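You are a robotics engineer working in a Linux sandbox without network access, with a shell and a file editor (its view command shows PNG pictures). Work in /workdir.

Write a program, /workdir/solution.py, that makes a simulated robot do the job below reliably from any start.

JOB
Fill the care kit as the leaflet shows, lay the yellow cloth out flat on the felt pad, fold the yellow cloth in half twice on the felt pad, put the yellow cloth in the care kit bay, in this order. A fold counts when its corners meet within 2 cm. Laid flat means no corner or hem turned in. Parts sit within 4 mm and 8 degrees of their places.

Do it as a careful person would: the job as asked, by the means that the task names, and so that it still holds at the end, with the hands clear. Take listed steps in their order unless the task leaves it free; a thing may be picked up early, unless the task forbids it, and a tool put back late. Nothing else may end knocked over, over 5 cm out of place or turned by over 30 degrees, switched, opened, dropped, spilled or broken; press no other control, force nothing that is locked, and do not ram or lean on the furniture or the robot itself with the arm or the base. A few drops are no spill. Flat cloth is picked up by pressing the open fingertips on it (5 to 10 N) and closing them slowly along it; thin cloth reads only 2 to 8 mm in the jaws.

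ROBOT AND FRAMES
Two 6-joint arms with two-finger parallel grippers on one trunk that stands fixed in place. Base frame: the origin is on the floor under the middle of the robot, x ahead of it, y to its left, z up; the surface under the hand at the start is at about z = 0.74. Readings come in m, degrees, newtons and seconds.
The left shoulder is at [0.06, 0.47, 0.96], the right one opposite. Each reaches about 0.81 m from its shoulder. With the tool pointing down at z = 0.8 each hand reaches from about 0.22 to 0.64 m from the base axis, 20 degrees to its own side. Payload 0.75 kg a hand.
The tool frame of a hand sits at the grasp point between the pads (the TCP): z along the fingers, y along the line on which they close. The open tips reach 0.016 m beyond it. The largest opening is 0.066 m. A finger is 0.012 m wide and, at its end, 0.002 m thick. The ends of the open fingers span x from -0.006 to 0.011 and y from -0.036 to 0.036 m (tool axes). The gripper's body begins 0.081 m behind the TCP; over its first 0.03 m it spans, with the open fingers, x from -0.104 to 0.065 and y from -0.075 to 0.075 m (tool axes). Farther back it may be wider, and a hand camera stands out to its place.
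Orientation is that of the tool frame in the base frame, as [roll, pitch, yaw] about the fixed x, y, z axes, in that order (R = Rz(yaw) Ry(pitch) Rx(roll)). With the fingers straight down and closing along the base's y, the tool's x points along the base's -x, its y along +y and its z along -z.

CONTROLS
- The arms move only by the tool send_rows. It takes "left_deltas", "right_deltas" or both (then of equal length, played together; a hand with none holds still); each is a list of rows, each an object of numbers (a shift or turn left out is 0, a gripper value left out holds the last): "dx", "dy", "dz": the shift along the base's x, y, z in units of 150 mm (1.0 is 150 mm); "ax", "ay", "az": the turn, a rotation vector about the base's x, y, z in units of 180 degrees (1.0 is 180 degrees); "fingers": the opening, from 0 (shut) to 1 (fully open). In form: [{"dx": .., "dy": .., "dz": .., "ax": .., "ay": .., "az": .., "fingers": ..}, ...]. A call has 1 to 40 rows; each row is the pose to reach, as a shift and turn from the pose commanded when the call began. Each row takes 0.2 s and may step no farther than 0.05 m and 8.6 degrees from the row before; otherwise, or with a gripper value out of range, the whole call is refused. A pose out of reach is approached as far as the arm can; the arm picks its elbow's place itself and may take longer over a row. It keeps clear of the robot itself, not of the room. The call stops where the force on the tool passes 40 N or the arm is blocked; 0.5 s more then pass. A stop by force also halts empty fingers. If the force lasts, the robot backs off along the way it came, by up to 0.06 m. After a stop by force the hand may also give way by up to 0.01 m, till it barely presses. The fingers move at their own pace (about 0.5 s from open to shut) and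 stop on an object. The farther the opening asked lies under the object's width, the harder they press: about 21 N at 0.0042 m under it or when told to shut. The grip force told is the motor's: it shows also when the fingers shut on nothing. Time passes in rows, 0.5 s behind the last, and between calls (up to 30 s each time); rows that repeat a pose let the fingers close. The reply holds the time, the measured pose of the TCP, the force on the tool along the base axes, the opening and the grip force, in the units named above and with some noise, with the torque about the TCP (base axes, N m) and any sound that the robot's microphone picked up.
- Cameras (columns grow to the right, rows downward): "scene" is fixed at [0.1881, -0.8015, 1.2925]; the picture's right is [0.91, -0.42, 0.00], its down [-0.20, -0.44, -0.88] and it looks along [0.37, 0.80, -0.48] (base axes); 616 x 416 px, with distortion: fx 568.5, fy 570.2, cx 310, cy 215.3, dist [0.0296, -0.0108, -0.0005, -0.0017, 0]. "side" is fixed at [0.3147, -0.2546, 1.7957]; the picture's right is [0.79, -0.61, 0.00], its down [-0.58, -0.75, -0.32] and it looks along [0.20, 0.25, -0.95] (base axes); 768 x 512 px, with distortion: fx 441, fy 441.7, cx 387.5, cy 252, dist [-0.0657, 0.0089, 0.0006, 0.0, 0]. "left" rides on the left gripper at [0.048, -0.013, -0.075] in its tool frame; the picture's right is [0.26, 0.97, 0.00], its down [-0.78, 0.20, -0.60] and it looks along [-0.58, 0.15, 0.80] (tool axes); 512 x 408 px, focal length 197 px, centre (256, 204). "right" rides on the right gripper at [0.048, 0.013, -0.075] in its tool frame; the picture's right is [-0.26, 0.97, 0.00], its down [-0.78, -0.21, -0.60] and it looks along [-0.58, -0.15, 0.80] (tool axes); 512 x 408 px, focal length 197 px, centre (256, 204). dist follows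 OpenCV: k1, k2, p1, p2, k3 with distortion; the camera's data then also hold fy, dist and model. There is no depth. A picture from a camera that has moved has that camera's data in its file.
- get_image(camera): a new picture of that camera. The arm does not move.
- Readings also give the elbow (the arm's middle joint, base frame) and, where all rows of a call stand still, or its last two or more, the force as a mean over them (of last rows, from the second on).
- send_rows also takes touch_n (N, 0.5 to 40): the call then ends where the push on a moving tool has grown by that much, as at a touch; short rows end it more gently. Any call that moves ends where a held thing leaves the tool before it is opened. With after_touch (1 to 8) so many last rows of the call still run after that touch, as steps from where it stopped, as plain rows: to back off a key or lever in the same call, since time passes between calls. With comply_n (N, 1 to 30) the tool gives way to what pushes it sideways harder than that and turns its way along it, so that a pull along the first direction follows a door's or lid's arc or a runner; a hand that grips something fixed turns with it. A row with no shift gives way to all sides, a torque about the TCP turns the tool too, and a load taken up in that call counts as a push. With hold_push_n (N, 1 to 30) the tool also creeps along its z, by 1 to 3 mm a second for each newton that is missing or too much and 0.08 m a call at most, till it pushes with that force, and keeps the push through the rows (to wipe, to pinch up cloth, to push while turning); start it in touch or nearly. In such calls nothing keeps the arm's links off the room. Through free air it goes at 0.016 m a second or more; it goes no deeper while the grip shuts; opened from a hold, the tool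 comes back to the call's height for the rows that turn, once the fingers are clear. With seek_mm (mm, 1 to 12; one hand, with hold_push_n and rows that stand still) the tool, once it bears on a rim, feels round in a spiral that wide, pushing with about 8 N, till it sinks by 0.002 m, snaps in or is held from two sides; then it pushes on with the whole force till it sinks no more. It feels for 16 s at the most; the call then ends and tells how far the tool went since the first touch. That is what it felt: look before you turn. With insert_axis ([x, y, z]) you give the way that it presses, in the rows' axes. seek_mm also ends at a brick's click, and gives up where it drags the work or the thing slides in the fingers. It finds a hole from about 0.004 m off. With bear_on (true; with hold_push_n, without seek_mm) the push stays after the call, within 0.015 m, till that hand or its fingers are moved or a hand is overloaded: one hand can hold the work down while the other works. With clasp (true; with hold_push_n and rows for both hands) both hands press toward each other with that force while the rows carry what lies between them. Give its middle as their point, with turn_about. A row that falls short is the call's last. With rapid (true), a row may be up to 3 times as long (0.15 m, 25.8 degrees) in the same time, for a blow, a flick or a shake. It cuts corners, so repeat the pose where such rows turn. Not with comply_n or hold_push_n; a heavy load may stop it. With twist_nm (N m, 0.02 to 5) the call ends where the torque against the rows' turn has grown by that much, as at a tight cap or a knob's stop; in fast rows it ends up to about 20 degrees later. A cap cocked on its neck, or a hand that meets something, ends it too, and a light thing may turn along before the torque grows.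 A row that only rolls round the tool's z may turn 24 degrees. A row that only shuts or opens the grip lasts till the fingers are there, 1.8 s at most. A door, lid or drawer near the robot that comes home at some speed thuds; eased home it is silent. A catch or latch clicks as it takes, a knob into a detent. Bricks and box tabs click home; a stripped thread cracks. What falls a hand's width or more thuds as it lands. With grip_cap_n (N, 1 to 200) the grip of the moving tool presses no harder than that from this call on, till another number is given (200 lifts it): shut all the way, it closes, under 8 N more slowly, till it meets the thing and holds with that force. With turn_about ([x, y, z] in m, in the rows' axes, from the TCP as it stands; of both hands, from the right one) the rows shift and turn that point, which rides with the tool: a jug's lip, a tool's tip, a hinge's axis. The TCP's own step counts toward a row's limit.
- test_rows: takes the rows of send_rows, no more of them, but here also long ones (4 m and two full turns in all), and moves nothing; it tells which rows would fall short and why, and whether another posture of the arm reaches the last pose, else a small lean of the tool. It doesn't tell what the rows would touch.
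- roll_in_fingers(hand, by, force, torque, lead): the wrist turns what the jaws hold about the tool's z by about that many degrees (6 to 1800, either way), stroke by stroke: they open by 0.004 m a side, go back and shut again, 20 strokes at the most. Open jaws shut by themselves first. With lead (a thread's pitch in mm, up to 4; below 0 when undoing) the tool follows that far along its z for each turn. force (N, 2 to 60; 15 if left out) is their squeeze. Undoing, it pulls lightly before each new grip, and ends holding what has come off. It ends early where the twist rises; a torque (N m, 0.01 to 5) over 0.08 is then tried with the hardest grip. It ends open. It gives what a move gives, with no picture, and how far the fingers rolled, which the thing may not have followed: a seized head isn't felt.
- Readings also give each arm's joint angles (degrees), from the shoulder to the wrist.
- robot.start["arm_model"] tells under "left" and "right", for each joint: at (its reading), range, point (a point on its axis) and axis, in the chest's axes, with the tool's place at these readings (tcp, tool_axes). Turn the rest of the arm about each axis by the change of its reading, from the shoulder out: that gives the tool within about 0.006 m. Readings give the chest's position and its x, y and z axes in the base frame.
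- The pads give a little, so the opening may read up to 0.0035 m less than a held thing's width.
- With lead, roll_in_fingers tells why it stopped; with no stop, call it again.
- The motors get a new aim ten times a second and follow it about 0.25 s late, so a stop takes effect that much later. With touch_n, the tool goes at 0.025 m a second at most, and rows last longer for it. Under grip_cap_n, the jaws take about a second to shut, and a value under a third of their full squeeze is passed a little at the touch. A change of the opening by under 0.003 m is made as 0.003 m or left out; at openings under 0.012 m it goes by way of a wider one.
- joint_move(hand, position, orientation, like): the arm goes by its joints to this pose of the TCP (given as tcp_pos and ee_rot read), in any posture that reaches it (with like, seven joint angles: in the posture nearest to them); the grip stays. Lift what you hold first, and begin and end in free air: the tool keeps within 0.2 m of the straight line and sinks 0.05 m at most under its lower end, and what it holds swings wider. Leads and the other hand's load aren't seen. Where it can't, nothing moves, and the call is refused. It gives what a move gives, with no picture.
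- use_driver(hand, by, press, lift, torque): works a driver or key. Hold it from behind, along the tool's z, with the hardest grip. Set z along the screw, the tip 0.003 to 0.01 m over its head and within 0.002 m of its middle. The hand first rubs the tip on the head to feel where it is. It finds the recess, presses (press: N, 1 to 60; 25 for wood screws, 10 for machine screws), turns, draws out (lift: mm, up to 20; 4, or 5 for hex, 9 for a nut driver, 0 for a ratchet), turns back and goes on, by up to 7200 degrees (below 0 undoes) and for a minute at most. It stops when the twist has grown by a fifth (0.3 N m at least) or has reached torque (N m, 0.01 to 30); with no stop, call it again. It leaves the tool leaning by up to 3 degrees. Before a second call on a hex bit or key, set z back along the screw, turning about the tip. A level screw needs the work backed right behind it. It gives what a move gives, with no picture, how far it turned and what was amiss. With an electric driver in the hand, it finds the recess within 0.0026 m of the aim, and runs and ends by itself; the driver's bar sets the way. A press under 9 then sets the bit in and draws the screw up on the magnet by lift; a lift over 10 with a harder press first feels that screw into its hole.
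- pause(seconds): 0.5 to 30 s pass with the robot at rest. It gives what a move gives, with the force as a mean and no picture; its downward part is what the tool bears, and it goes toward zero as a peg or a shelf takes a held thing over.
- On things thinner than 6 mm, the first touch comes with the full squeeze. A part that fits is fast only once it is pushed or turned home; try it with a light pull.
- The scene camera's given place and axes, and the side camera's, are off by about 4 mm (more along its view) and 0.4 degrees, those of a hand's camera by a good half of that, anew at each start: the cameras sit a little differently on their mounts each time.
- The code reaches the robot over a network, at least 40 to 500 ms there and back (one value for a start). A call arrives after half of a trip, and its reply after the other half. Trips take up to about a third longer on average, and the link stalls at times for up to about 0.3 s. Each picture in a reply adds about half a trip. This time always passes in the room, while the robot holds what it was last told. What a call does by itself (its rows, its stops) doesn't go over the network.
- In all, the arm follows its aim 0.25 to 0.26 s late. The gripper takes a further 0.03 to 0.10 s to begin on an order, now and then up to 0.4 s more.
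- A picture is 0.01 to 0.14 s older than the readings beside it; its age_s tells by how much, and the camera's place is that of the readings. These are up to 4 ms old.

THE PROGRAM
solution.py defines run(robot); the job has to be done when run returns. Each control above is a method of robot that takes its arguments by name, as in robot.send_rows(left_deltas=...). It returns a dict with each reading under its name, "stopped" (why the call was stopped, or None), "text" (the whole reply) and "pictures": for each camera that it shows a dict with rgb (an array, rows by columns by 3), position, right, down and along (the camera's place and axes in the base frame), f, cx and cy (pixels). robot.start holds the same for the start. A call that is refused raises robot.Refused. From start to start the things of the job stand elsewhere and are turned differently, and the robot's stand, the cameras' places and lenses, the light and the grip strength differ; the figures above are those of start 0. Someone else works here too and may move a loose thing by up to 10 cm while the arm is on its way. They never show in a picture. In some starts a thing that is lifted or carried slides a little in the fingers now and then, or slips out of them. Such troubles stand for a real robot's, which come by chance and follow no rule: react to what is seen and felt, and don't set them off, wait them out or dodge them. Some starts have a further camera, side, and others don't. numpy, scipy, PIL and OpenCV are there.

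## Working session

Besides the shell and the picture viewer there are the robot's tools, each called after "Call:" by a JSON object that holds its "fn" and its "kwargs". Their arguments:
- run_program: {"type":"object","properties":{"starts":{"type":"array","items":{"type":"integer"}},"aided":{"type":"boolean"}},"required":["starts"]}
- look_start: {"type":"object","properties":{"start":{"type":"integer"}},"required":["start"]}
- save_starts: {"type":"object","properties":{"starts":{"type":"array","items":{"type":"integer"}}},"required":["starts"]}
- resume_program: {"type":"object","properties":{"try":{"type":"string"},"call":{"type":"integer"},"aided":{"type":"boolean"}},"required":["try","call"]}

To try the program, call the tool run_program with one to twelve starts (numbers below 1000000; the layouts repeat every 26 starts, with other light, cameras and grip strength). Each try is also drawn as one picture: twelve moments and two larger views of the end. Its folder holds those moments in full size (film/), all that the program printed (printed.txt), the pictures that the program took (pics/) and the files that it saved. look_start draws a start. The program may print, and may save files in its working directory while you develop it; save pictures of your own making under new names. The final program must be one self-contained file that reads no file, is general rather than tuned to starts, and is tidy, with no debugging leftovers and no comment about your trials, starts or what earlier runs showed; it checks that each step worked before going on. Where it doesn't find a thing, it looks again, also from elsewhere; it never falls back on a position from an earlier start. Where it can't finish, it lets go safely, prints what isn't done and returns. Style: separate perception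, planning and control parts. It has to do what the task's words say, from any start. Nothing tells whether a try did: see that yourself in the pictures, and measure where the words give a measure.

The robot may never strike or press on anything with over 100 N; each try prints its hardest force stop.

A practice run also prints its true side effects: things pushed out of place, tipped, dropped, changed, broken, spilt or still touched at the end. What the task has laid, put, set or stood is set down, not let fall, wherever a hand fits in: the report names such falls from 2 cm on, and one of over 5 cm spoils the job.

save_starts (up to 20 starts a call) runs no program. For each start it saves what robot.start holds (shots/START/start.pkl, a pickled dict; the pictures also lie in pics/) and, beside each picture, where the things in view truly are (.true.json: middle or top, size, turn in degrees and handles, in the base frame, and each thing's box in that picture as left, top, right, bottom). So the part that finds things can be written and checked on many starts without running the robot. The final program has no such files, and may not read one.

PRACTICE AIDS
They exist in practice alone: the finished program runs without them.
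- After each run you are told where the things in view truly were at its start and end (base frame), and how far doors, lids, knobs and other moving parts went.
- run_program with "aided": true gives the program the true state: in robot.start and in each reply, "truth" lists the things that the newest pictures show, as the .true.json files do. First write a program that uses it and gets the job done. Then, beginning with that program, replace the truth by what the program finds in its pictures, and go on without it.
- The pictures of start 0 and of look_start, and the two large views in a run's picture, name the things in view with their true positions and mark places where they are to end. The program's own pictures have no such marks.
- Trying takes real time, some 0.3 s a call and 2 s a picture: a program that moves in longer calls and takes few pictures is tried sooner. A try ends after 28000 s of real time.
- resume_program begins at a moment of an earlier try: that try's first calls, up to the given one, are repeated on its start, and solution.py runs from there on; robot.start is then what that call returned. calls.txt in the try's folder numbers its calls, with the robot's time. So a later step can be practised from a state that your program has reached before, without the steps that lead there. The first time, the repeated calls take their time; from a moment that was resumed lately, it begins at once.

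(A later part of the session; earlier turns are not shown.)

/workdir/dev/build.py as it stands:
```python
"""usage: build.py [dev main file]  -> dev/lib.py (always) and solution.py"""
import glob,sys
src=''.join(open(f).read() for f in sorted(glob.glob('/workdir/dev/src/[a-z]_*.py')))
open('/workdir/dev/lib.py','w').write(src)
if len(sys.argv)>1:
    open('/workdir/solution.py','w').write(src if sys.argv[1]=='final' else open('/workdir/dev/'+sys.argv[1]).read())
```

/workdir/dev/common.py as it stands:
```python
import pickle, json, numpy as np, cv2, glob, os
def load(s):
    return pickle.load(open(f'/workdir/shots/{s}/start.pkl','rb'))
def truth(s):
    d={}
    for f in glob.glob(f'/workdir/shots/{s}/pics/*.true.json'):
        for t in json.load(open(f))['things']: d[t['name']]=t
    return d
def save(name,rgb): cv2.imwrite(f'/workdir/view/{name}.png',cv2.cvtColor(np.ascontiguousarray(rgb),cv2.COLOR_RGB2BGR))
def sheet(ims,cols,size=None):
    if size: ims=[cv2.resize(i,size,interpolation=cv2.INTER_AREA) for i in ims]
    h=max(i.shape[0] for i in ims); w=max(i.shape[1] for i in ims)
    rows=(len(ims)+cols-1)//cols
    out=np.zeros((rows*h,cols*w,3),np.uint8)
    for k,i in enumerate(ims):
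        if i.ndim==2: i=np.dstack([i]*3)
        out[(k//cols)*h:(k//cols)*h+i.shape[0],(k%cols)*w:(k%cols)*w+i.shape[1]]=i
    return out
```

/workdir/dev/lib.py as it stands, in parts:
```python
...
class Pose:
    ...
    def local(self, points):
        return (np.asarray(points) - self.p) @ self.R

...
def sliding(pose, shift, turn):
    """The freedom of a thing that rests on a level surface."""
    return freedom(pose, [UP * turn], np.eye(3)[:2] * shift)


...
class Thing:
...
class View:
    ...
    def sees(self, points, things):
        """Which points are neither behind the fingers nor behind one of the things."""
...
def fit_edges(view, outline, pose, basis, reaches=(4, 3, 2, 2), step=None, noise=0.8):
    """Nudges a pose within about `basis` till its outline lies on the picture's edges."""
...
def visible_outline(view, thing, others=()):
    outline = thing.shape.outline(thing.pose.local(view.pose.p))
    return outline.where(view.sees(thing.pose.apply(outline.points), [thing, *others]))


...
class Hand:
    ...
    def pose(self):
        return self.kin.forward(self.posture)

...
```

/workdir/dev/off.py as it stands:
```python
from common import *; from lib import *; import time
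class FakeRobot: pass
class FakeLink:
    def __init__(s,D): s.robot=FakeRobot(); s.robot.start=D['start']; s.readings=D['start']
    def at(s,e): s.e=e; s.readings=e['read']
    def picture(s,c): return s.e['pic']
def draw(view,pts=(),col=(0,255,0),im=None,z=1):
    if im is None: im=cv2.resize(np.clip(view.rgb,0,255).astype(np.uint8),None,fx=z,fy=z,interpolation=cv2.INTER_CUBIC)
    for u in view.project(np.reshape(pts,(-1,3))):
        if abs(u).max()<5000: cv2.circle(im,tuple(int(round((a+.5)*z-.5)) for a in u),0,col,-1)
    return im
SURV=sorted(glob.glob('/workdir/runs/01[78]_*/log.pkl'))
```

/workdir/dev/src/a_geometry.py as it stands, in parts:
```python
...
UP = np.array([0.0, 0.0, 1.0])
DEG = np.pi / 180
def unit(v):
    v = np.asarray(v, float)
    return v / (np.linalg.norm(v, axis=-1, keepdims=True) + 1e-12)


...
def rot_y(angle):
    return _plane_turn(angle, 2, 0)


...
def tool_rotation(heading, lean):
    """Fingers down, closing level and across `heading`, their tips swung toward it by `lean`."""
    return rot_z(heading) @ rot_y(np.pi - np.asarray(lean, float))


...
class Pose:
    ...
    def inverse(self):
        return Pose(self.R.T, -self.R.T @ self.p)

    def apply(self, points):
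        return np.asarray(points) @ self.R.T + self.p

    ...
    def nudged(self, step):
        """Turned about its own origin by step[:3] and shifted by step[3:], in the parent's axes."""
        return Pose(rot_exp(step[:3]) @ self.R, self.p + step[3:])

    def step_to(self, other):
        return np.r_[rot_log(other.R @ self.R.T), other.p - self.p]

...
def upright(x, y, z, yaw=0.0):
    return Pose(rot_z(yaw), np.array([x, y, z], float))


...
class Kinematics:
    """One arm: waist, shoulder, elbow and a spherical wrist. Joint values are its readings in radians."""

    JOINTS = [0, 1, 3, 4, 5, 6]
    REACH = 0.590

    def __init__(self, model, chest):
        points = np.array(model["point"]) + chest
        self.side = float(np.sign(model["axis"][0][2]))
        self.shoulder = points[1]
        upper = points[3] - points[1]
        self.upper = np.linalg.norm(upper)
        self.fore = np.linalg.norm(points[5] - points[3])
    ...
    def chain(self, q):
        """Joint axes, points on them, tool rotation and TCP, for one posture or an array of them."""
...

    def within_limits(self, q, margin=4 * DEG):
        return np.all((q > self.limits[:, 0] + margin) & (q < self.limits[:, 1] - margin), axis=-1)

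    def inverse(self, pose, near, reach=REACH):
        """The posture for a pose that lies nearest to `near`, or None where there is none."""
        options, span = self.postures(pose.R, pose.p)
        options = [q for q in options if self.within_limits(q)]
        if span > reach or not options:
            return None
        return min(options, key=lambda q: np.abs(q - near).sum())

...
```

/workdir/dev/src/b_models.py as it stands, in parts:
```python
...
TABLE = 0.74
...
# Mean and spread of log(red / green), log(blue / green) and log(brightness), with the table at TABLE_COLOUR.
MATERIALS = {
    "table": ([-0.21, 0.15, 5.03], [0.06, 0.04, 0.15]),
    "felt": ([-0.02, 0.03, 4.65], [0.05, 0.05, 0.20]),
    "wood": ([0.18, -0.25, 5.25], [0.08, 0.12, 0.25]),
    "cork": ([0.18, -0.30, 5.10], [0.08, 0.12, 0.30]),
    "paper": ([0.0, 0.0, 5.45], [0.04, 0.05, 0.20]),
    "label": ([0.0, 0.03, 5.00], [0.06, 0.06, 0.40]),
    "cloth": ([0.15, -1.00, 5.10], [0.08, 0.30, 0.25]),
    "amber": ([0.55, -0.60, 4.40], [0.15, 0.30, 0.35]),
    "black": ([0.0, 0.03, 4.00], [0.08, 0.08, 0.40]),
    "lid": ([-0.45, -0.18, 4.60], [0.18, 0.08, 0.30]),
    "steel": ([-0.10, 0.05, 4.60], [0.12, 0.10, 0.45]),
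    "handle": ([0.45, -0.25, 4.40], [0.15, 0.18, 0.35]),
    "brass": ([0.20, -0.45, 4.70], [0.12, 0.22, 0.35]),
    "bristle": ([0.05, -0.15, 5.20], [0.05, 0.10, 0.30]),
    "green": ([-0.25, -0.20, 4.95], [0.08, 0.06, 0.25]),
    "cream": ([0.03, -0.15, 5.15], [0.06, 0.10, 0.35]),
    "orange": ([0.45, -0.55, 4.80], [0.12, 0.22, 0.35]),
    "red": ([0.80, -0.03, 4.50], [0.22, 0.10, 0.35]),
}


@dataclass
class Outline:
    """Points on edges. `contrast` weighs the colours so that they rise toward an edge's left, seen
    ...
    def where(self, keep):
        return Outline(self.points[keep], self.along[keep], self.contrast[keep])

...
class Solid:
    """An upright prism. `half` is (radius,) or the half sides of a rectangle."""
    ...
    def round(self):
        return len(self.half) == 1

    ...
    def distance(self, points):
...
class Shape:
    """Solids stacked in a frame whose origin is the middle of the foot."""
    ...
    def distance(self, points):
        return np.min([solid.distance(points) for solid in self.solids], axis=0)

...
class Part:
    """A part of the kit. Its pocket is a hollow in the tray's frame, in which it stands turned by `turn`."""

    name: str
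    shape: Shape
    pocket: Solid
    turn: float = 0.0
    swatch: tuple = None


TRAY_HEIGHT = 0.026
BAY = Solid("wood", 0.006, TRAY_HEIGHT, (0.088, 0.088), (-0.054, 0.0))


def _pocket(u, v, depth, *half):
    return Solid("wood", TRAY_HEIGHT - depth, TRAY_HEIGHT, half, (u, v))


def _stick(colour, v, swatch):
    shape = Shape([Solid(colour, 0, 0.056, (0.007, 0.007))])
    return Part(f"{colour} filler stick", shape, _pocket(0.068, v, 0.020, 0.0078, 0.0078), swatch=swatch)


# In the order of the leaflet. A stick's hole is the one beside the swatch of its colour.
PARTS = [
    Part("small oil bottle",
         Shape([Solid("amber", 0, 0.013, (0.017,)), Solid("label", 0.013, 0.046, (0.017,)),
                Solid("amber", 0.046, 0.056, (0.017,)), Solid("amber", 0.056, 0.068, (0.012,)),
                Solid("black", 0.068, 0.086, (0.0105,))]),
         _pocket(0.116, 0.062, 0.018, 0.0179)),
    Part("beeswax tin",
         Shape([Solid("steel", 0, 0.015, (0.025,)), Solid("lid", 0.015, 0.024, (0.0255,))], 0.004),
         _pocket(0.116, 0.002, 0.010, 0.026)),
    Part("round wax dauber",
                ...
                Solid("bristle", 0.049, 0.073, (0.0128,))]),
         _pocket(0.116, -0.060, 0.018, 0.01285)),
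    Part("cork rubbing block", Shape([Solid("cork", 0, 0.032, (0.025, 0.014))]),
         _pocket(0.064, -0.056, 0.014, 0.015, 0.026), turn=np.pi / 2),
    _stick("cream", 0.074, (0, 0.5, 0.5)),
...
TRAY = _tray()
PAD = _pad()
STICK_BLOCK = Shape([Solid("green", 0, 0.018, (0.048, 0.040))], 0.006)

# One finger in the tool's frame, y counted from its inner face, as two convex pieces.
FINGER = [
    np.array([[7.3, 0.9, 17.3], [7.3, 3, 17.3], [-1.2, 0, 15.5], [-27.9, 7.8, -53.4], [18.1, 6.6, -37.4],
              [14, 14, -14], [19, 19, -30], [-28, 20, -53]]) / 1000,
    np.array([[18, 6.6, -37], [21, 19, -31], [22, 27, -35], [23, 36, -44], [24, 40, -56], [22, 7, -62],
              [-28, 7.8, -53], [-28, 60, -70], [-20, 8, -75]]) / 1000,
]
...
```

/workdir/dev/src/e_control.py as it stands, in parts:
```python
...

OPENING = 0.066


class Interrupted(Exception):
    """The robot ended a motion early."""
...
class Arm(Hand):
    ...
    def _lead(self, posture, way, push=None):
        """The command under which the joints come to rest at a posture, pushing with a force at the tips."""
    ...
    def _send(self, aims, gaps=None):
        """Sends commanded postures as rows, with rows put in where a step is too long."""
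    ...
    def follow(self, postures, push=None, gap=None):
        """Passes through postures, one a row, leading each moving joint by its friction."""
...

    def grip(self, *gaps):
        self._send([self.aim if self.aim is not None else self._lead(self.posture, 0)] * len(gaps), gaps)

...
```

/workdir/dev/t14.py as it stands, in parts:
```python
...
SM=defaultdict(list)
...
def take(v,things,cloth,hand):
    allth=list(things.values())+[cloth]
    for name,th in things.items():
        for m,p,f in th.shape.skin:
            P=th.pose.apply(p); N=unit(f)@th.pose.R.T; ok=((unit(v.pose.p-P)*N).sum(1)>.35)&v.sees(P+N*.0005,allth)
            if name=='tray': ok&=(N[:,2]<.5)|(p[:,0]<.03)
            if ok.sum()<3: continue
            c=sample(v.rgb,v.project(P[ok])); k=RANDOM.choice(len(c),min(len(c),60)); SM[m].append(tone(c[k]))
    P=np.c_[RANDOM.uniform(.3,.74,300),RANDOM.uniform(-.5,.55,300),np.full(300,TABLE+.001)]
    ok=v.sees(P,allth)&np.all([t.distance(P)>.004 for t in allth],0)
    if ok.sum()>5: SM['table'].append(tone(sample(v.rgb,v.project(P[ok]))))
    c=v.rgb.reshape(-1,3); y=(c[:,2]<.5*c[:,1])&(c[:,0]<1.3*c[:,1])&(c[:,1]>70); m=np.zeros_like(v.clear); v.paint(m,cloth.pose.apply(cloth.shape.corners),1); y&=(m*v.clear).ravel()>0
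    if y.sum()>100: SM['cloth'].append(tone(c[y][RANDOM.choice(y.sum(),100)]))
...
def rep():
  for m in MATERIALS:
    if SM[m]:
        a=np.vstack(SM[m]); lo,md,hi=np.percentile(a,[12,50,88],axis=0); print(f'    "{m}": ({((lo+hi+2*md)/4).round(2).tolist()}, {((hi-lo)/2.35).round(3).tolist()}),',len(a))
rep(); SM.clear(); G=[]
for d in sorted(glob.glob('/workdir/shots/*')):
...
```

```bash
cd /workdir/dev; python - <<'EOF'
s=open('t14.py').read()
s=s[:s.index("rep(); SM.clear()")]+"rep()\n"
s=s.replace("    for name,th in things.items():\n","""    for name,th in things.items():
        if name not in('tray','pad'):
            o=visible_outline(v,th,allth)
            if len(o.points)<25 or np.linalg.norm(v.pose.local(th.middle))>.36: continue
            ft=fit_edges(v,o,th.pose,sliding(th.pose,.003,.03))
            if ft.support<.55: continue
            th=Thing(th.shape,ft.pose)
""").replace("v.sees(P+N*.0005,allth)","v.sees(P+N*.0005,[th]+[t for t in allth if t.shape is not th.shape])").replace(">.35)",">.3)&np.array([abs(p[:,2]-z)>.002 for sl in th.shape.solids for z in(sl.bottom,sl.top)]+[abs(N[:,2])>.9]).T.dot(np.r_[np.ones(2*len(th.shape.solids)),9]).__ge__(2*len(th.shape.solids))")
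open('t14.py','w').write(s)
EOF
time python t14.py
```

```text
    "table": ([-0.2, 0.15, 5.05], [0.02, 0.012, 0.104]), 2931
    "felt": ([-0.02, -0.01, 4.72], [0.018, 0.016, 0.09]), 2705
    "wood": ([0.2, -0.32, 5.12], [0.083, 0.066, 0.329]), 3053
    "cork": ([0.15, -0.28, 5.14], [0.055, 0.072, 0.336]), 699
    "label": ([-0.02, -0.04, 4.94], [0.017, 0.016, 0.385]), 168
    "cloth": ([0.19, -0.91, 5.01], [0.042, 0.167, 0.201]), 3400
    "amber": ([0.14, -0.01, 4.06], [0.121, 0.077, 0.166]), 86
    "black": ([-0.08, -0.11, 3.95], [0.1, 0.085, 0.477]), 637
    "lid": ([-0.33, -0.14, 4.69], [0.137, 0.084, 0.265]), 480
    "steel": ([-0.17, 0.13, 4.51], [0.02, 0.02, 0.068]), 144
    "handle": ([0.35, -0.22, 4.22], [0.108, 0.148, 0.207]), 565
    "brass": ([0.15, -0.64, 4.47], [0.084, 0.143, 0.114]), 61
    "bristle": ([0.04, -0.17, 5.32], [0.05, 0.085, 0.194]), 599
    "green": ([-0.22, -0.21, 4.89], [0.036, 0.018, 0.297]), 660
    "cream": ([0.03, -0.23, 5.18], [0.04, 0.11, 0.343]), 322
    "orange": ([0.43, -0.57, 4.71], [0.103, 0.136, 0.351]), 824
    "red": ([0.58, -0.19, 4.42], [0.181, 0.085, 0.35]), 350
real	0m19.220s
user	0m18.146s
sys	0m0.521s
```

```bash
cd /workdir/dev; python - <<'EOF'
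s=open('src/b_models.py').read()
a=s.index("MATERIALS = {"); b=s.index("@dataclass\nclass Outline")
s=s[:a]+'''MATERIALS = {
    "table": ([-0.20, 0.15, 5.02], [0.030, 0.022, 0.20]),
    "felt": ([-0.02, -0.01, 4.70], [0.028, 0.028, 0.15]),
    "wood": ([0.20, -0.31, 5.12], [0.080, 0.075, 0.33]),
    "cork": ([0.16, -0.29, 5.10], [0.060, 0.090, 0.33]),
    "paper": ([0.00, -0.03, 5.42], [0.030, 0.040, 0.17]),
    "label": ([0.00, -0.03, 5.00], [0.035, 0.035, 0.42]),
    "cloth": ([0.19, -0.91, 5.02], [0.055, 0.200, 0.25]),
    "amber": ([0.42, -0.40, 4.35], [0.170, 0.300, 0.35]),
    "black": ([-0.02, -0.02, 3.95], [0.050, 0.050, 0.40]),
    "lid": ([-0.38, -0.16, 4.62], [0.110, 0.060, 0.28]),
    "steel": ([-0.11, 0.06, 4.62], [0.080, 0.070, 0.25]),
    "handle": ([0.40, -0.28, 4.28], [0.110, 0.160, 0.25]),
    "brass": ([0.19, -0.62, 4.55], [0.080, 0.180, 0.20]),
    "bristle": ([0.04, -0.17, 5.28], [0.050, 0.090, 0.25]),
    "green": ([-0.22, -0.20, 4.85], [0.045, 0.035, 0.30]),
    "cream": ([0.04, -0.24, 5.12], [0.045, 0.100, 0.35]),
    "orange": ([0.47, -0.60, 4.70], [0.100, 0.150, 0.35]),
    "red": ([0.68, -0.17, 4.35], [0.170, 0.090, 0.35]),
}


'''+s[b:]
s=s.replace('''    """A part of the kit. Its pocket is a hollow in the tray's frame, in which it stands turned by `turn`."""

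    name: str
    shape: Shape
    pocket: Solid
''','''    """A part of the kit, held at `grip` over its foot. Its pocket is a hollow in the tray's frame,
    in which it stands turned by `turn`."""

    name: str
    shape: Shape
    grip: float
    pocket: Solid
''').replace('''    swatch: tuple = None

''','''    swatch: tuple = None

    @property
    def symmetry(self):
        """The least turn about its axis that leaves it as it was; zero for a round part."""
        return 0.0 if self.shape.round else np.pi / len(set(self.shape.solids[0].half) | {0} - {0}) 

    @property
    def seat(self):
        return upright(*self.pocket.centre, self.pocket.bottom, self.turn)

    def width(self, azimuth):
        """What the fingers close on when they come from this azimuth."""
        half = next(solid.half for solid in self.shape.solids if solid.top >= self.grip)
        return 2 * (half[0] if self.shape.round else np.abs([np.sin(azimuth), np.cos(azimuth)]) @ half)

''').replace('''        return 0.0 if self.shape.round else np.pi / len(set(self.shape.solids[0].half) | {0} - {0}) ''','''        half = self.shape.solids[0].half
        return 0.0 if self.shape.round else np.pi / 2 if half[0] == half[1] else np.pi''')
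s=s.replace('shape, _pocket(0.068','shape, 0.048, _pocket(0.068').replace('''         _pocket(0.116, 0.062''','''         0.044, _pocket(0.116, 0.062''').replace('''         _pocket(0.116, 0.002''','''         0.023, _pocket(0.116, 0.002''').replace('''         _pocket(0.116, -0.060''','''         0.040, _pocket(0.116, -0.060''').replace('''         _pocket(0.064''','''         0.028, _pocket(0.064''')
s=s.replace('''
# One finger in''','''STICK_FLOOR = 0.006       # of the holes in that block
LEAFLET = Shape([Solid("paper", 0, 0.297, (0.015, 0.21), (0.015, 0))], 0.02)
LEAFLET_LEAN = 27 * DEG

# One finger in''')
s+='''# The rest of the gripper, as boxes from corner to corner: rail, camera, counterweight and motor.
GRIPPER = np.array([[[-30, -75, -105], [30, 75, -76]], [[30, -32, -105], [66, 32, -72]],
                    [[-118, -25, -140], [-30, 25, -90]], [[-34, -34, -200], [34, 34, -105]]]) / 1000
FOREARM_RADIUS = 0.04
PADS = np.array([0.002, 0.0, 0.006])       # the point between the fingers that is laid on a part's axis
TIPS = np.array([0.003, 0.0, 0.0165])
OPENING = 0.066
'''
open('src/b_models.py','w').write(s)
s=open('src/e_control.py').read().replace("OPENING = 0.066\n\n\n","\n")
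s=s.replace('''    def grip(self, *gaps):''','''    def line(self, poses, pace):
        """The postures along straight lines through poses, at most `pace` apart."""
        postures, start, near = [], self.pose, self.posture
        for end in poses:
            step = start.step_to(end)
            count = int(max(np.linalg.norm(step[3:]) / pace, np.linalg.norm(step[:3]) / (6 * DEG))) + 1
            for share in np.arange(1, count + 1) / count:
                near = self.kin.inverse(start.nudged(step * share), near, reach=0.603, margin=1.5 * DEG)
                if near is None:
                    raise Interrupted("a pose on the way is out of reach")
                postures.append(near)
            start = end
        return postures

    def glide(self, *poses, pace=0.025, push=None, gap=None):
        self.follow(self.line(poses, pace), push, gap)

    def settle(self, pose, point=np.zeros(3), tolerance=0.0004, tries=4):
        """Creeps up on a pose till a point of the tool is where that pose puts it."""
        goal = self.line([pose], 1.0)[-1]
        for _ in range(tries):
            now = self.pose
            miss = pose.apply(point) - now.apply(point)
            askew = np.linalg.norm(now.step_to(pose)[:3]) > 0.7 * DEG
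            if np.hypot(*miss[:2]) < tolerance and abs(miss[2]) < 4 * tolerance and not askew:
                break
            change = goal - self.posture
            if not askew:
                axes, points, _, _ = self.kin.chain(self.posture)
                change = np.r_[np.linalg.solve(np.cross(axes, now.apply(point) - points)[:3].T, miss), 0, 0, 0]
            way = np.sign(change) * (np.abs(change) > self.NEGLIGIBLE)
            onward = (way == self.way) & (way != 0)
            aim = np.where(onward, self.aim + change, self._lead(self.posture + change, 0.75 * way))
            self.way = way
            self._send([aim, aim])

    def grip(self, *gaps):''')
open('src/e_control.py','w').write(s)
s=open('src/a_geometry.py').read()
s=s.replace("def within_limits(self, q, margin=4 * DEG):","def within_limits(self, q, margin=3 * DEG):").replace("def inverse(self, pose, near, reach=REACH):","def inverse(self, pose, near, reach=REACH, margin=3 * DEG):").replace("if self.within_limits(q)]","if self.within_limits(q, margin)]").replace("REACH = 0.590","REACH = 0.592\n    EASY = np.array([0, 0, 0, 0, 1.0, 0])      # picks the posture with the wrist bent downward")
open('src/a_geometry.py','w').write(s)
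EOF
cat > src/d_planning.py <<'EOF'


# ======================================================================================
# Planning: clearances, grasps and places to look from
# ======================================================================================

CLEAR_HEIGHT = TABLE + 0.115      # over everything on the table but the leaflet


def _wireframe(corners, spacing):
    """Points on all lines between corners."""
    points = [np.linspace(a, b, int(np.linalg.norm(b - a) / spacing) + 2) for a, b in itertools.combinations(corners, 2)]
    points = np.vstack(points)
    return points[np.unique(np.round(points / spacing), axis=0, return_index=True)[1]]


FINGER_POINTS = np.vstack([FINGER[0], _wireframe(FINGER[0], 0.005), _wireframe(FINGER[1][:6], 0.012)])
BODY_POINTS = np.vstack([_wireframe(np.array(list(itertools.product(*box.T))), 0.022) for box in GRIPPER]
                        + [list(itertools.product(*box.T)) for box in GRIPPER])


def finger_points(gap):
    return np.vstack([(FINGER_POINTS + [0, gap / 2, 0]) * [1, side, 1] for side in (1, -1)])


def room(points, things):
    """How far points are from the table and the things."""
    free = points[..., 2] - TABLE
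    for thing in things:
        near = np.linalg.norm(points - thing.middle, axis=-1) < np.hypot(thing.shape.radius, thing.shape.height / 2) + 0.07
        free[near] = np.minimum(free[near], thing.distance(points[near]))
    return np.minimum(free, 0.07)


def clearance(kin, postures, gap, things, target=None):
    """For each posture, how far the arm keeps from the things. The fingers may be close to the target."""
    _, joints, R, tcp = kin.chain(postures)
    around = [*things, target] if target else things
    fingers = room(finger_points(gap) @ R.swapaxes(-1, -2) + tcp[:, None], things).min(1)
    body = room(BODY_POINTS @ R.swapaxes(-1, -2) + tcp[:, None], around).min(1)
    forearm = room(np.linspace(joints[:, 2], joints[:, 3], 8, axis=1), around).min(1) - FOREARM_RADIUS
    return np.min([fingers, body - 0.004, forearm], axis=0)


def lowest(pose, gap=OPENING, held=None):
    """The height of the lowest point of the gripper and of a thing that it holds."""
    points = [finger_points(gap), BODY_POINTS] + ([held.pose.apply(held.shape.corners)] if held else [])
    return pose.apply(np.vstack(points))[:, 2].min()


def aloft(pose, held=None):
    """The pose raised till the hand can travel over everything."""
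    return pose.raised(max(0.0, CLEAR_HEIGHT - lowest(pose, held=held)))


def workable(kin, R, p):
    """For many poses: the handier posture, and how awkward it is (infinite where there is none)."""
    options, span = kin.postures(R, p)
    strain = (np.abs(options[..., 3]) / (70 * DEG)) ** 2 + (np.abs(options[..., 5]) / (140 * DEG)) ** 4
    strain += np.maximum(0, 30 - np.abs(options[..., 4]) / DEG) / 10
    strain += np.maximum(0, span - 0.57)[..., None] / 0.03
    strain[~kin.within_limits(options) | (span > kin.REACH)[..., None] | (np.abs(options[..., 4]) < 10 * DEG)] = np.inf
    choice = np.argmin(strain, axis=-1)
    rows = np.arange(len(choice))
    return options[rows, choice], strain[rows, choice]


@dataclass
class Grasp:
    """A way to hold a part: the tool's pose in the part's frame comes from `azimuth` and `lean`."""

    arm: object
    azimuth: float
    lean: float
    tool: Pose
    posture: np.ndarray
    gap: float
    cost: float


def grasps(arm, part, pose, things, spare):
    """All ways in which an arm can hold a part at a pose, the fingers open by up to `spare` beyond it."""
    azimuths = np.arange(0, 360, 10 if part.shape.round else 90) * DEG
    ways = np.array(list(itertools.product(azimuths, np.arange(0, 81, 5) * DEG)))
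    R = pose.R @ tool_rotation(*ways.T)
    p = pose.apply(UP * part.grip) - R @ PADS
    postures, costs = workable(arm.kin, R, p)
    raised, raised_costs = workable(arm.kin, R, p + UP * 0.11)
    costs += (np.maximum(0, np.abs(ways[:, 1] - 12 * DEG) - 8 * DEG) / (18 * DEG)) ** 2
    usable = np.isfinite(costs + raised_costs) & (np.abs(raised - postures).max(1) < 50 * DEG) & (np.abs(R[:, 2, 1]) < 0.2)
    found = []
    for width in {round(part.width(azimuth), 4) for azimuth in azimuths}:
        left = np.array([i for i in np.flatnonzero(usable) if round(part.width(ways[i, 0]), 4) == width], int)
        for extra in sorted({spare, min(spare, 0.010)}, reverse=True):
            gap = min(width + extra, OPENING)
            free = clearance(arm.kin, postures[left], gap, things, Thing(part.shape, pose)) if len(left) else np.zeros(0)
            fits = free > (0.003 if extra > 0.010 else 0.0012)
            for i, space in zip(left[fits], free[fits]):
                cost = costs[i] + max(0, 0.010 - space) / 0.006 + (extra < spare) + 15 * width
                found.append(Grasp(arm, *ways[i], Pose(R[i], p[i]), postures[i], gap, cost))
            left = left[~fits]
    return found


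def pair_up(part, picks, places):
    """The cheapest pick and place that hold the part in the same way, as (cost, pick, place), or None."""
    def best_by_hold(options):
        best = {}
        for option in sorted(options, key=lambda option: -option.cost):
            facing = round(option.azimuth / DEG) % round(part.symmetry / DEG) if part.symmetry else 0
            best[option.arm.hand, round(option.lean / DEG), facing] = option
        return best

    picks, places = best_by_hold(picks), best_by_hold(places)
    pairs = [(picks[hold].cost + places[hold].cost, picks[hold], places[hold]) for hold in picks.keys() & places.keys()]
    return min(pairs, key=lambda pair: pair[0], default=None)


PICK_SPARE, PLACE_SPARE = 0.022, 0.005


def plan_carry(arms, part, start, goal, things):
    """The next carry of a part toward its goal, as (pick, place, the pose that it is set down in).

    Where no one grasp does for both ends, the part is first stood on a free spot of the table."""
    picks = [grasp for arm in arms for grasp in grasps(arm, part, start, things, PICK_SPARE)]
    places = [grasp for arm in arms for grasp in grasps(arm, part, goal, things, PLACE_SPARE)]
    if not picks or not places:
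        return None
    direct = pair_up(part, picks, places)
    if direct and direct[0] < 16:
        return direct[1], direct[2], goal
    plans = [(direct[0] - 6, direct[1], direct[2], goal)] if direct else []
    first, second = (min(options, key=lambda grasp: grasp.cost).arm for options in (picks, places))
    spots = np.array(list(itertools.product(np.arange(0.30, 0.68, 0.02), np.arange(-0.46, 0.46, 0.02), [TABLE + 0.002])))
    space = np.min([thing.distance(spots) for thing in things], axis=0) - part.shape.radius
    stretch = np.max([np.linalg.norm(spots - arm.kin.shoulder, axis=1) for arm in (first, second)], axis=0)
    merit = np.where(space > 0.015, np.minimum(space, 0.07) - np.maximum(stretch, 0.55), -np.inf)
    for _ in range(4):
        spot = spots[np.argmax(merit)]
        merit[np.linalg.norm(spots - spot, axis=1) < 0.05] = -np.inf
        for yaw in np.arange(0, max(part.symmetry, 0.1), 22.5 * DEG):
            relay = upright(spot[0], spot[1], TABLE, yaw)
            there = pair_up(part, picks, grasps(first, part, relay, things, PICK_SPARE))
            onward = there and pair_up(part, grasps(second, part, relay, things, PICK_SPARE), places)
            if onward:
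                plans.append((there[0] + onward[0], there[1], there[2], relay))
    return min(plans, key=lambda plan: plan[0])[1:] if plans else None


def viewpoint(arm, target, distance, turn=0.0, lean=5 * DEG, things=()):
    """A posture, near the wished one, whose camera sees a target over the fingers."""
    outward = target - arm.kin.shoulder
    ways = np.array(list(itertools.product(np.arange(-120, 121, 10) * DEG, np.arange(-20, 71, 5) * DEG,
                                           distance * np.array([0.8, 0.9, 1, 1.15, 1.3, 1.6, 2]))))
    R = tool_rotation(np.arctan2(outward[1], outward[0]) + ways[:, 0], ways[:, 1])
    sight = arm.mount.R @ unit([0, -0.45, 1])
    p = target - R @ arm.mount.p - (R @ sight) * ways[:, 2:]
    postures, costs = workable(arm.kin, R, p)
    costs = 0.3 * costs + ((ways[:, 0] - turn) / 0.4) ** 2 + ((ways[:, 1] - lean) / 0.25) ** 2
    costs += (np.log(ways[:, 2] / distance) / 0.15) ** 2
    for i in np.argsort(costs)[:np.isfinite(costs).sum()]:
        if lowest(Pose(R[i], p[i])) > CLEAR_HEIGHT and clearance(arm.kin, postures[i:i + 1], OPENING, things)[0] > 0.025:
            return postures[i]
    return None


def route(kin, start, end, things, held=None):
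    """The postures to swing through so that the arm, and what it holds, stay clear of the things."""
    def free(a, b):
        postures = np.linspace(a, b, int(np.abs(b - a).max() / (4 * DEG)) + 3)
        space = clearance(kin, postures, OPENING, things)
        if held:
            _, _, R, tcp = kin.chain(postures)
            load = held.pose.apply(held.shape.corners[::3]) @ R.swapaxes(-1, -2) + tcp[:, None]
            space = np.minimum(space, room(load, things).min(1))
        return space.min() - min(0.015, space[0] - 0.002, space[-1] - 0.002)

    if free(start, end) >= 0:
        return [end]
    lifts = itertools.product(np.arange(0, 31, 6) * DEG, np.arange(-20, 21, 10) * DEG)
    vias = [(start + end) / 2 + [0, -shoulder, elbow, 0, 0, 0] for shoulder, elbow in lifts]
    vias = [via for via in vias if kin.within_limits(via) and via[2] > kin.crook + 15 * DEG]
    return [max(vias, key=lambda via: min(0, free(start, via), free(via, end))), end]
EOF
python build.py; cat > t15.py <<'EOF'
from off import *
import time
class A: pass
S0=load(0); arms=[]
for h in('left','right'):
    a=A(); a.hand=h; a.kin=Kinematics(S0['arm_model'][h],np.array([0,0,.96])); arms.append(a)
print(len(FINGER_POINTS),len(BODY_POINTS))
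for s in range(26):
    T=truth(s); t=T['care kit tray']; tray=upright(*t['centre'][:2],TABLE,(t['yaw']+90)*DEG); cc=T['yellow cloth']['centre']
    th={n:Thing(sh,upright(*T[n]['centre'][:2],T[n]['foot_top_z'][0],T[n]['yaw']*DEG)) for n,sh in [(p.name,p.shape) for p in PARTS]+[('wax stick block',STICK_BLOCK)] if n in T}
    th['tray']=Thing(TRAY,tray); th['pad']=Thing(PAD,upright(cc[0]+.015,cc[1]-.025,TABLE)); th['leaf']=Thing(LEAFLET,Pose(rot_y(LEAFLET_LEAN),np.array([.755,cc[1]-.025-.15,TABLE])))
    t0=time.time(); msg=f'{s:2d} '
    for p in PARTS:
        if p.name not in th: msg+='| ? '; continue
        goal=tray@p.seat; msg+='| '
        for k in range(3):
            r=plan_carry(arms,p,th[p.name].pose,goal,[t for n,t in th.items() if n!=p.name])
            if r is None: msg+='NONE '; break
            a,b,pose=r; msg+=f'{a.arm.hand[0]}{a.lean/DEG:.0f}:{a.cost+b.cost:.0f} '; th[p.name]=Thing(p.shape,pose)
            if pose is goal: break
        th[p.name]=Thing(p.shape,goal)
    print(msg,round(time.time()-t0,1))
EOF
python t15.py
```

```text
155 241
 0 | r50:9 | r45:9 | r20:1 | r5:2 | r40:5 | r35:5 | r30:2 | r20:1  0.7
 1 | r35:3 | r45:9 | r20:1 | r5:2 | r30:3 | r25:3 | r20:2 | r20:1  0.8
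 2 | NONE | r45:9 | r25:1 | r15:3 | r50:9 | r40:6 | r35:4 | r25:3  0.5
 3 | r50:9 l50:8 | NONE | NONE | NONE | l45:6 | l50:9 | NONE | NONE  2.7
 4 | r40:4 | r45:8 | r40:4 | r15:2 | r45:7 | r35:5 | r25:3 | r20:2  0.8
 5 | r45:6 | r45:8 | r25:1 | r20:3 | NONE | r40:6 | r35:4 | r25:3  1.3
 6 | r45:6 | r45:8 | r25:1 | r15:3 | r40:5 | r35:5 | r25:3 | r20:2  1.0
 7 | r40:4 | r45:9 | r20:1 | r10:2 | r25:2 | r20:2 | r15:2 | r15:2  1.3
 8 | r45:6 | r45:8 | r25:1 | r25:3 | r10:0 l50:8 | r45:8 | r35:4 | r30:3  2.3
 9 | r35:3 l25:2 | r15:2 l45:8 | r40:4 | r45:8 | l40:4 | l35:4 | l55:14 | l35:4  7.0
10 | NONE | r45:8 | r25:1 | r15:3 | r5:0 l35:3 | r50:10 | r40:6 | r30:3  1.9
11 | NONE | r45:8 | r20:1 | r15:3 | r35:4 | r30:3 | r25:2 | r20:2  1.0
12 | NONE | r45:8 | r30:2 | r20:3 | NONE | r55:11 | r40:6 | r35:5  0.7
13 | NONE | r45:8 | r30:2 | r20:3 | NONE | r45:8 | r40:6 | r35:4  0.7
14 | r50:9 | r45:8 | r25:1 | r20:3 | r5:0 l35:3 | r5:0 l45:7 | r40:6 | r35:4  3.3
15 | r35:3 | r45:8 | r20:1 | r5:2 | r25:2 | r20:2 | r15:2 | r20:1  1.1
16 | NONE | r45:8 | r30:2 | r20:3 | r5:1 l50:8 | r50:9 | r40:6 | r35:4  1.9
17 | r35:3 | r45:10 | r15:1 | r5:2 | r35:4 | r30:4 | r20:2 | r20:1  1.0
18 | r45:6 | r45:8 | r50:9 | r10:2 | r5:0 l35:3 | r50:10 | r35:4 | r25:2  1.8
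19 | r50:9 | r45:9 | r30:2 | r20:3 | r50:9 | r40:6 | r35:4 | r30:3  1.0
20 | r50:9 | r45:8 | r25:1 | r20:3 | r10:0 l50:7 | r50:11 | r40:6 | r30:3  2.0
21 | NONE | NONE | r40:4 | r35:7 | NONE | NONE | NONE | r45:8  0.7
22 | NONE | r45:9 | r35:3 | r25:4 | NONE | NONE | r50:9 | r40:6  1.0
23 | NONE | r45:8 | r35:3 | r20:4 | r45:7 | r40:6 | r35:4 | r30:3  0.7
24 | NONE | r45:8 | r25:1 | r15:3 | r40:5 | r35:5 | r30:3 | r25:3  0.6
25 | r40:4 | r45:8 | r25:1 | r15:3 | r30:3 | r25:3 | r25:3 | r20:2  0.6
```

```bash
cd /workdir; ls; ls dev dev/src; wc -l dev/src/*; cat dev/src/a_geometry.py
```

```text
dev
pics
runs
shots
solution.py
start0
view
dev:
__pycache__
build.py
common.py
lib.py
m_survey.py
off.py
rec.py
sh.py
src
surv.pkl
t1.py
t10.py
t11.py
t12.py
t13.py
t14.py
t15.py
t2.py
t3.py
t4.py
t5.py
t6.py
t7.py
t8.py
t9.py
v5.pkl
xlib.py
y.py

dev/src:
__pycache__
a_geometry.py
b_models.py
c_perception.py
d_planning.py
e_control.py
      0 dev/src/__pycache__
    190 dev/src/a_geometry.py
    266 dev/src/b_models.py
    419 dev/src/c_perception.py
    184 dev/src/d_planning.py
    135 dev/src/e_control.py
   1194 total
import itertools
from dataclasses import dataclass, field

import cv2
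import numpy as np
from scipy import ndimage
from scipy.spatial.transform import Rotation

# ======================================================================================
# Geometry and kinematics
# ======================================================================================

UP = np.array([0.0, 0.0, 1.0])
DEG = np.pi / 180


def unit(v):
    v = np.asarray(v, float)
    return v / (np.linalg.norm(v, axis=-1, keepdims=True) + 1e-12)


def wrap(angle, period=2 * np.pi):
    return (angle + period / 2) % period - period / 2


def _plane_turn(angle, i, j):
    angle = np.asarray(angle, float)
    R = np.zeros(angle.shape + (3, 3))
    R[..., 3 - i - j, 3 - i - j] = 1
    R[..., i, i] = R[..., j, j] = np.cos(angle)
    R[..., j, i] = np.sin(angle)
    R[..., i, j] = -np.sin(angle)
    return R


def rot_y(angle):
    return _plane_turn(angle, 2, 0)


def rot_z(angle):
    return _plane_turn(angle, 0, 1)


def rot_exp(vector):
    return Rotation.from_rotvec(vector).as_matrix()


def rot_log(R):
    return Rotation.from_matrix(R).as_rotvec()


def heading_vector(angle):
    return np.array([np.cos(angle), np.sin(angle), 0.0])


def tool_rotation(heading, lean):
    """Fingers down, closing level and across `heading`, their tips swung toward it by `lean`."""
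    return rot_z(heading) @ rot_y(np.pi - np.asarray(lean, float))


@dataclass
class Pose:
    R: np.ndarray
    p: np.ndarray

    def __matmul__(self, other):
        return Pose(self.R @ other.R, self.R @ other.p + self.p)

    def inverse(self):
        return Pose(self.R.T, -self.R.T @ self.p)

    def apply(self, points):
        return np.asarray(points) @ self.R.T + self.p

    def local(self, points):
        return (np.asarray(points) - self.p) @ self.R

    def shifted(self, shift):
        return Pose(self.R, self.p + shift)

    def raised(self, height):
        return self.shifted(UP * height)

    def nudged(self, step):
        """Turned about its own origin by step[:3] and shifted by step[3:], in the parent's axes."""
        return Pose(rot_exp(step[:3]) @ self.R, self.p + step[3:])

    def step_to(self, other):
        return np.r_[rot_log(other.R @ self.R.T), other.p - self.p]

    @property
    def yaw(self):
        return np.arctan2(self.R[1, 0], self.R[0, 0])


def upright(x, y, z, yaw=0.0):
    return Pose(rot_z(yaw), np.array([x, y, z], float))


def freedom(pose, turns=(), shifts=(), pivot=None):
    """Nudges of a pose, one a column: turns about axes through a pivot, and shifts."""
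    arm = np.zeros(3) if pivot is None else pose.p - pivot
    columns = [np.r_[turn, np.cross(turn, arm)] for turn in turns]
    return np.array(columns + [np.r_[0, 0, 0, shift] for shift in shifts]).T


def sliding(pose, shift, turn):
    """The freedom of a thing that rests on a level surface."""
    return freedom(pose, [UP * turn], np.eye(3)[:2] * shift)


class Kinematics:
    """One arm: waist, shoulder, elbow and a spherical wrist. Joint values are its readings in radians."""

    JOINTS = [0, 1, 3, 4, 5, 6]
    REACH = 0.592
    EASY = np.array([0, 0, 0, 0, 1.0, 0])      # picks the posture with the wrist bent downward

    def __init__(self, model, chest):
        points = np.array(model["point"]) + chest
        self.side = float(np.sign(model["axis"][0][2]))
        self.shoulder = points[1]
        upper = points[3] - points[1]
        self.upper = np.linalg.norm(upper)
        self.fore = np.linalg.norm(points[5] - points[3])
        self.hand = np.linalg.norm(np.array(model["tcp"]) + chest - points[5])
        outward = upper @ heading_vector(self.side * model["at"][0] * DEG)
        self.crook = np.arctan2(outward, upper[2]) - model["at"][1] * DEG
        self.limits = np.array(model["range"])[self.JOINTS] * DEG

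    def chain(self, q):
        """Joint axes, points on them, tool rotation and TCP, for one posture or an array of them."""
        q = np.asarray(q, float)
        waist = rot_z(self.side * q[..., 0])
        upper = waist @ rot_y(q[..., 1] + self.crook)
        fore = waist @ rot_y(q[..., 1] + q[..., 2])
        rolled = fore @ rot_z(self.side * q[..., 3])
        tool = rolled @ rot_y(q[..., 4]) @ rot_z(self.side * q[..., 5])
        elbow = self.shoulder + self.upper * upper[..., 2]
        wrist = elbow + self.fore * fore[..., 2]
        shoulder = np.broadcast_to(self.shoulder, elbow.shape)
        axes = [self.side * waist[..., 2], waist[..., 1], waist[..., 1],
                self.side * fore[..., 2], rolled[..., 1], self.side * tool[..., 2]]
        points = [shoulder, shoulder, elbow, wrist, wrist, wrist]
        return np.stack(axes, -2), np.stack(points, -2), tool, wrist + self.hand * tool[..., 2]

    def forward(self, q):
        return Pose(*self.chain(q)[2:])

    def jacobian(self, q):
        axes, points, _, tcp = self.chain(q)
        return np.vstack([axes.T, np.cross(axes, tcp - points).T])

    def postures(self, R, p):
        """Both elbow-up postures for tool poses, shape (..., 2, 6), and the wrist's distance from the shoulder."""
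        w = p - self.hand * R[..., 2] - self.shoulder
        azimuth = np.arctan2(w[..., 1], w[..., 0])
        span = np.linalg.norm(w, axis=-1)
        cosine = (span ** 2 - self.upper ** 2 - self.fore ** 2) / (2 * self.upper * self.fore)
        bend = np.arccos(np.clip(cosine, -1, 1))
        upper = np.arctan2(np.hypot(w[..., 0], w[..., 1]), w[..., 2]) - np.arctan2(
            self.fore * np.sin(bend), self.upper + self.fore * np.cos(bend))
        M = np.swapaxes(rot_z(azimuth) @ rot_y(upper + bend), -1, -2) @ R
        pitch = np.arccos(np.clip(M[..., 2, 2], -1, 1))
        roll = np.arctan2(M[..., 1, 2], M[..., 0, 2])
        spin = np.arctan2(M[..., 2, 1], -M[..., 2, 0])
        arm = [self.side * azimuth, upper - self.crook, bend + self.crook]
        plain = np.stack(arm + [self.side * roll, pitch, self.side * spin], -1)
        flipped = np.stack(arm + [wrap(self.side * roll + np.pi), -pitch, wrap(self.side * spin + np.pi)], -1)
        return np.stack([plain, flipped], -2), span

    def within_limits(self, q, margin=3 * DEG):
        return np.all((q > self.limits[:, 0] + margin) & (q < self.limits[:, 1] - margin), axis=-1)

    def inverse(self, pose, near, reach=REACH, margin=3 * DEG):
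        """The posture for a pose that lies nearest to `near`, or None where there is none."""
        options, span = self.postures(pose.R, pose.p)
        options = [q for q in options if self.within_limits(q, margin)]
        if span > reach or not options:
            return None
        return min(options, key=lambda q: np.abs(q - near).sum())

    def gravity_torque(self, q):
        axes, points, _, tcp = self.chain(q)
        links = [(0.8, (points[1] + points[2]) / 2, 2), (0.75, (points[2] + points[3]) / 2, 3),
                 (0.6, (points[3] + tcp) / 2, 6)]
        torque = np.zeros(6)
        for mass, centre, carriers in links:
            torque[:carriers] -= 9.81 * mass * (axes * np.cross(centre - points, UP)).sum(1)[:carriers]
        return torquewc: dev/src/__pycache__: Is a directory
```

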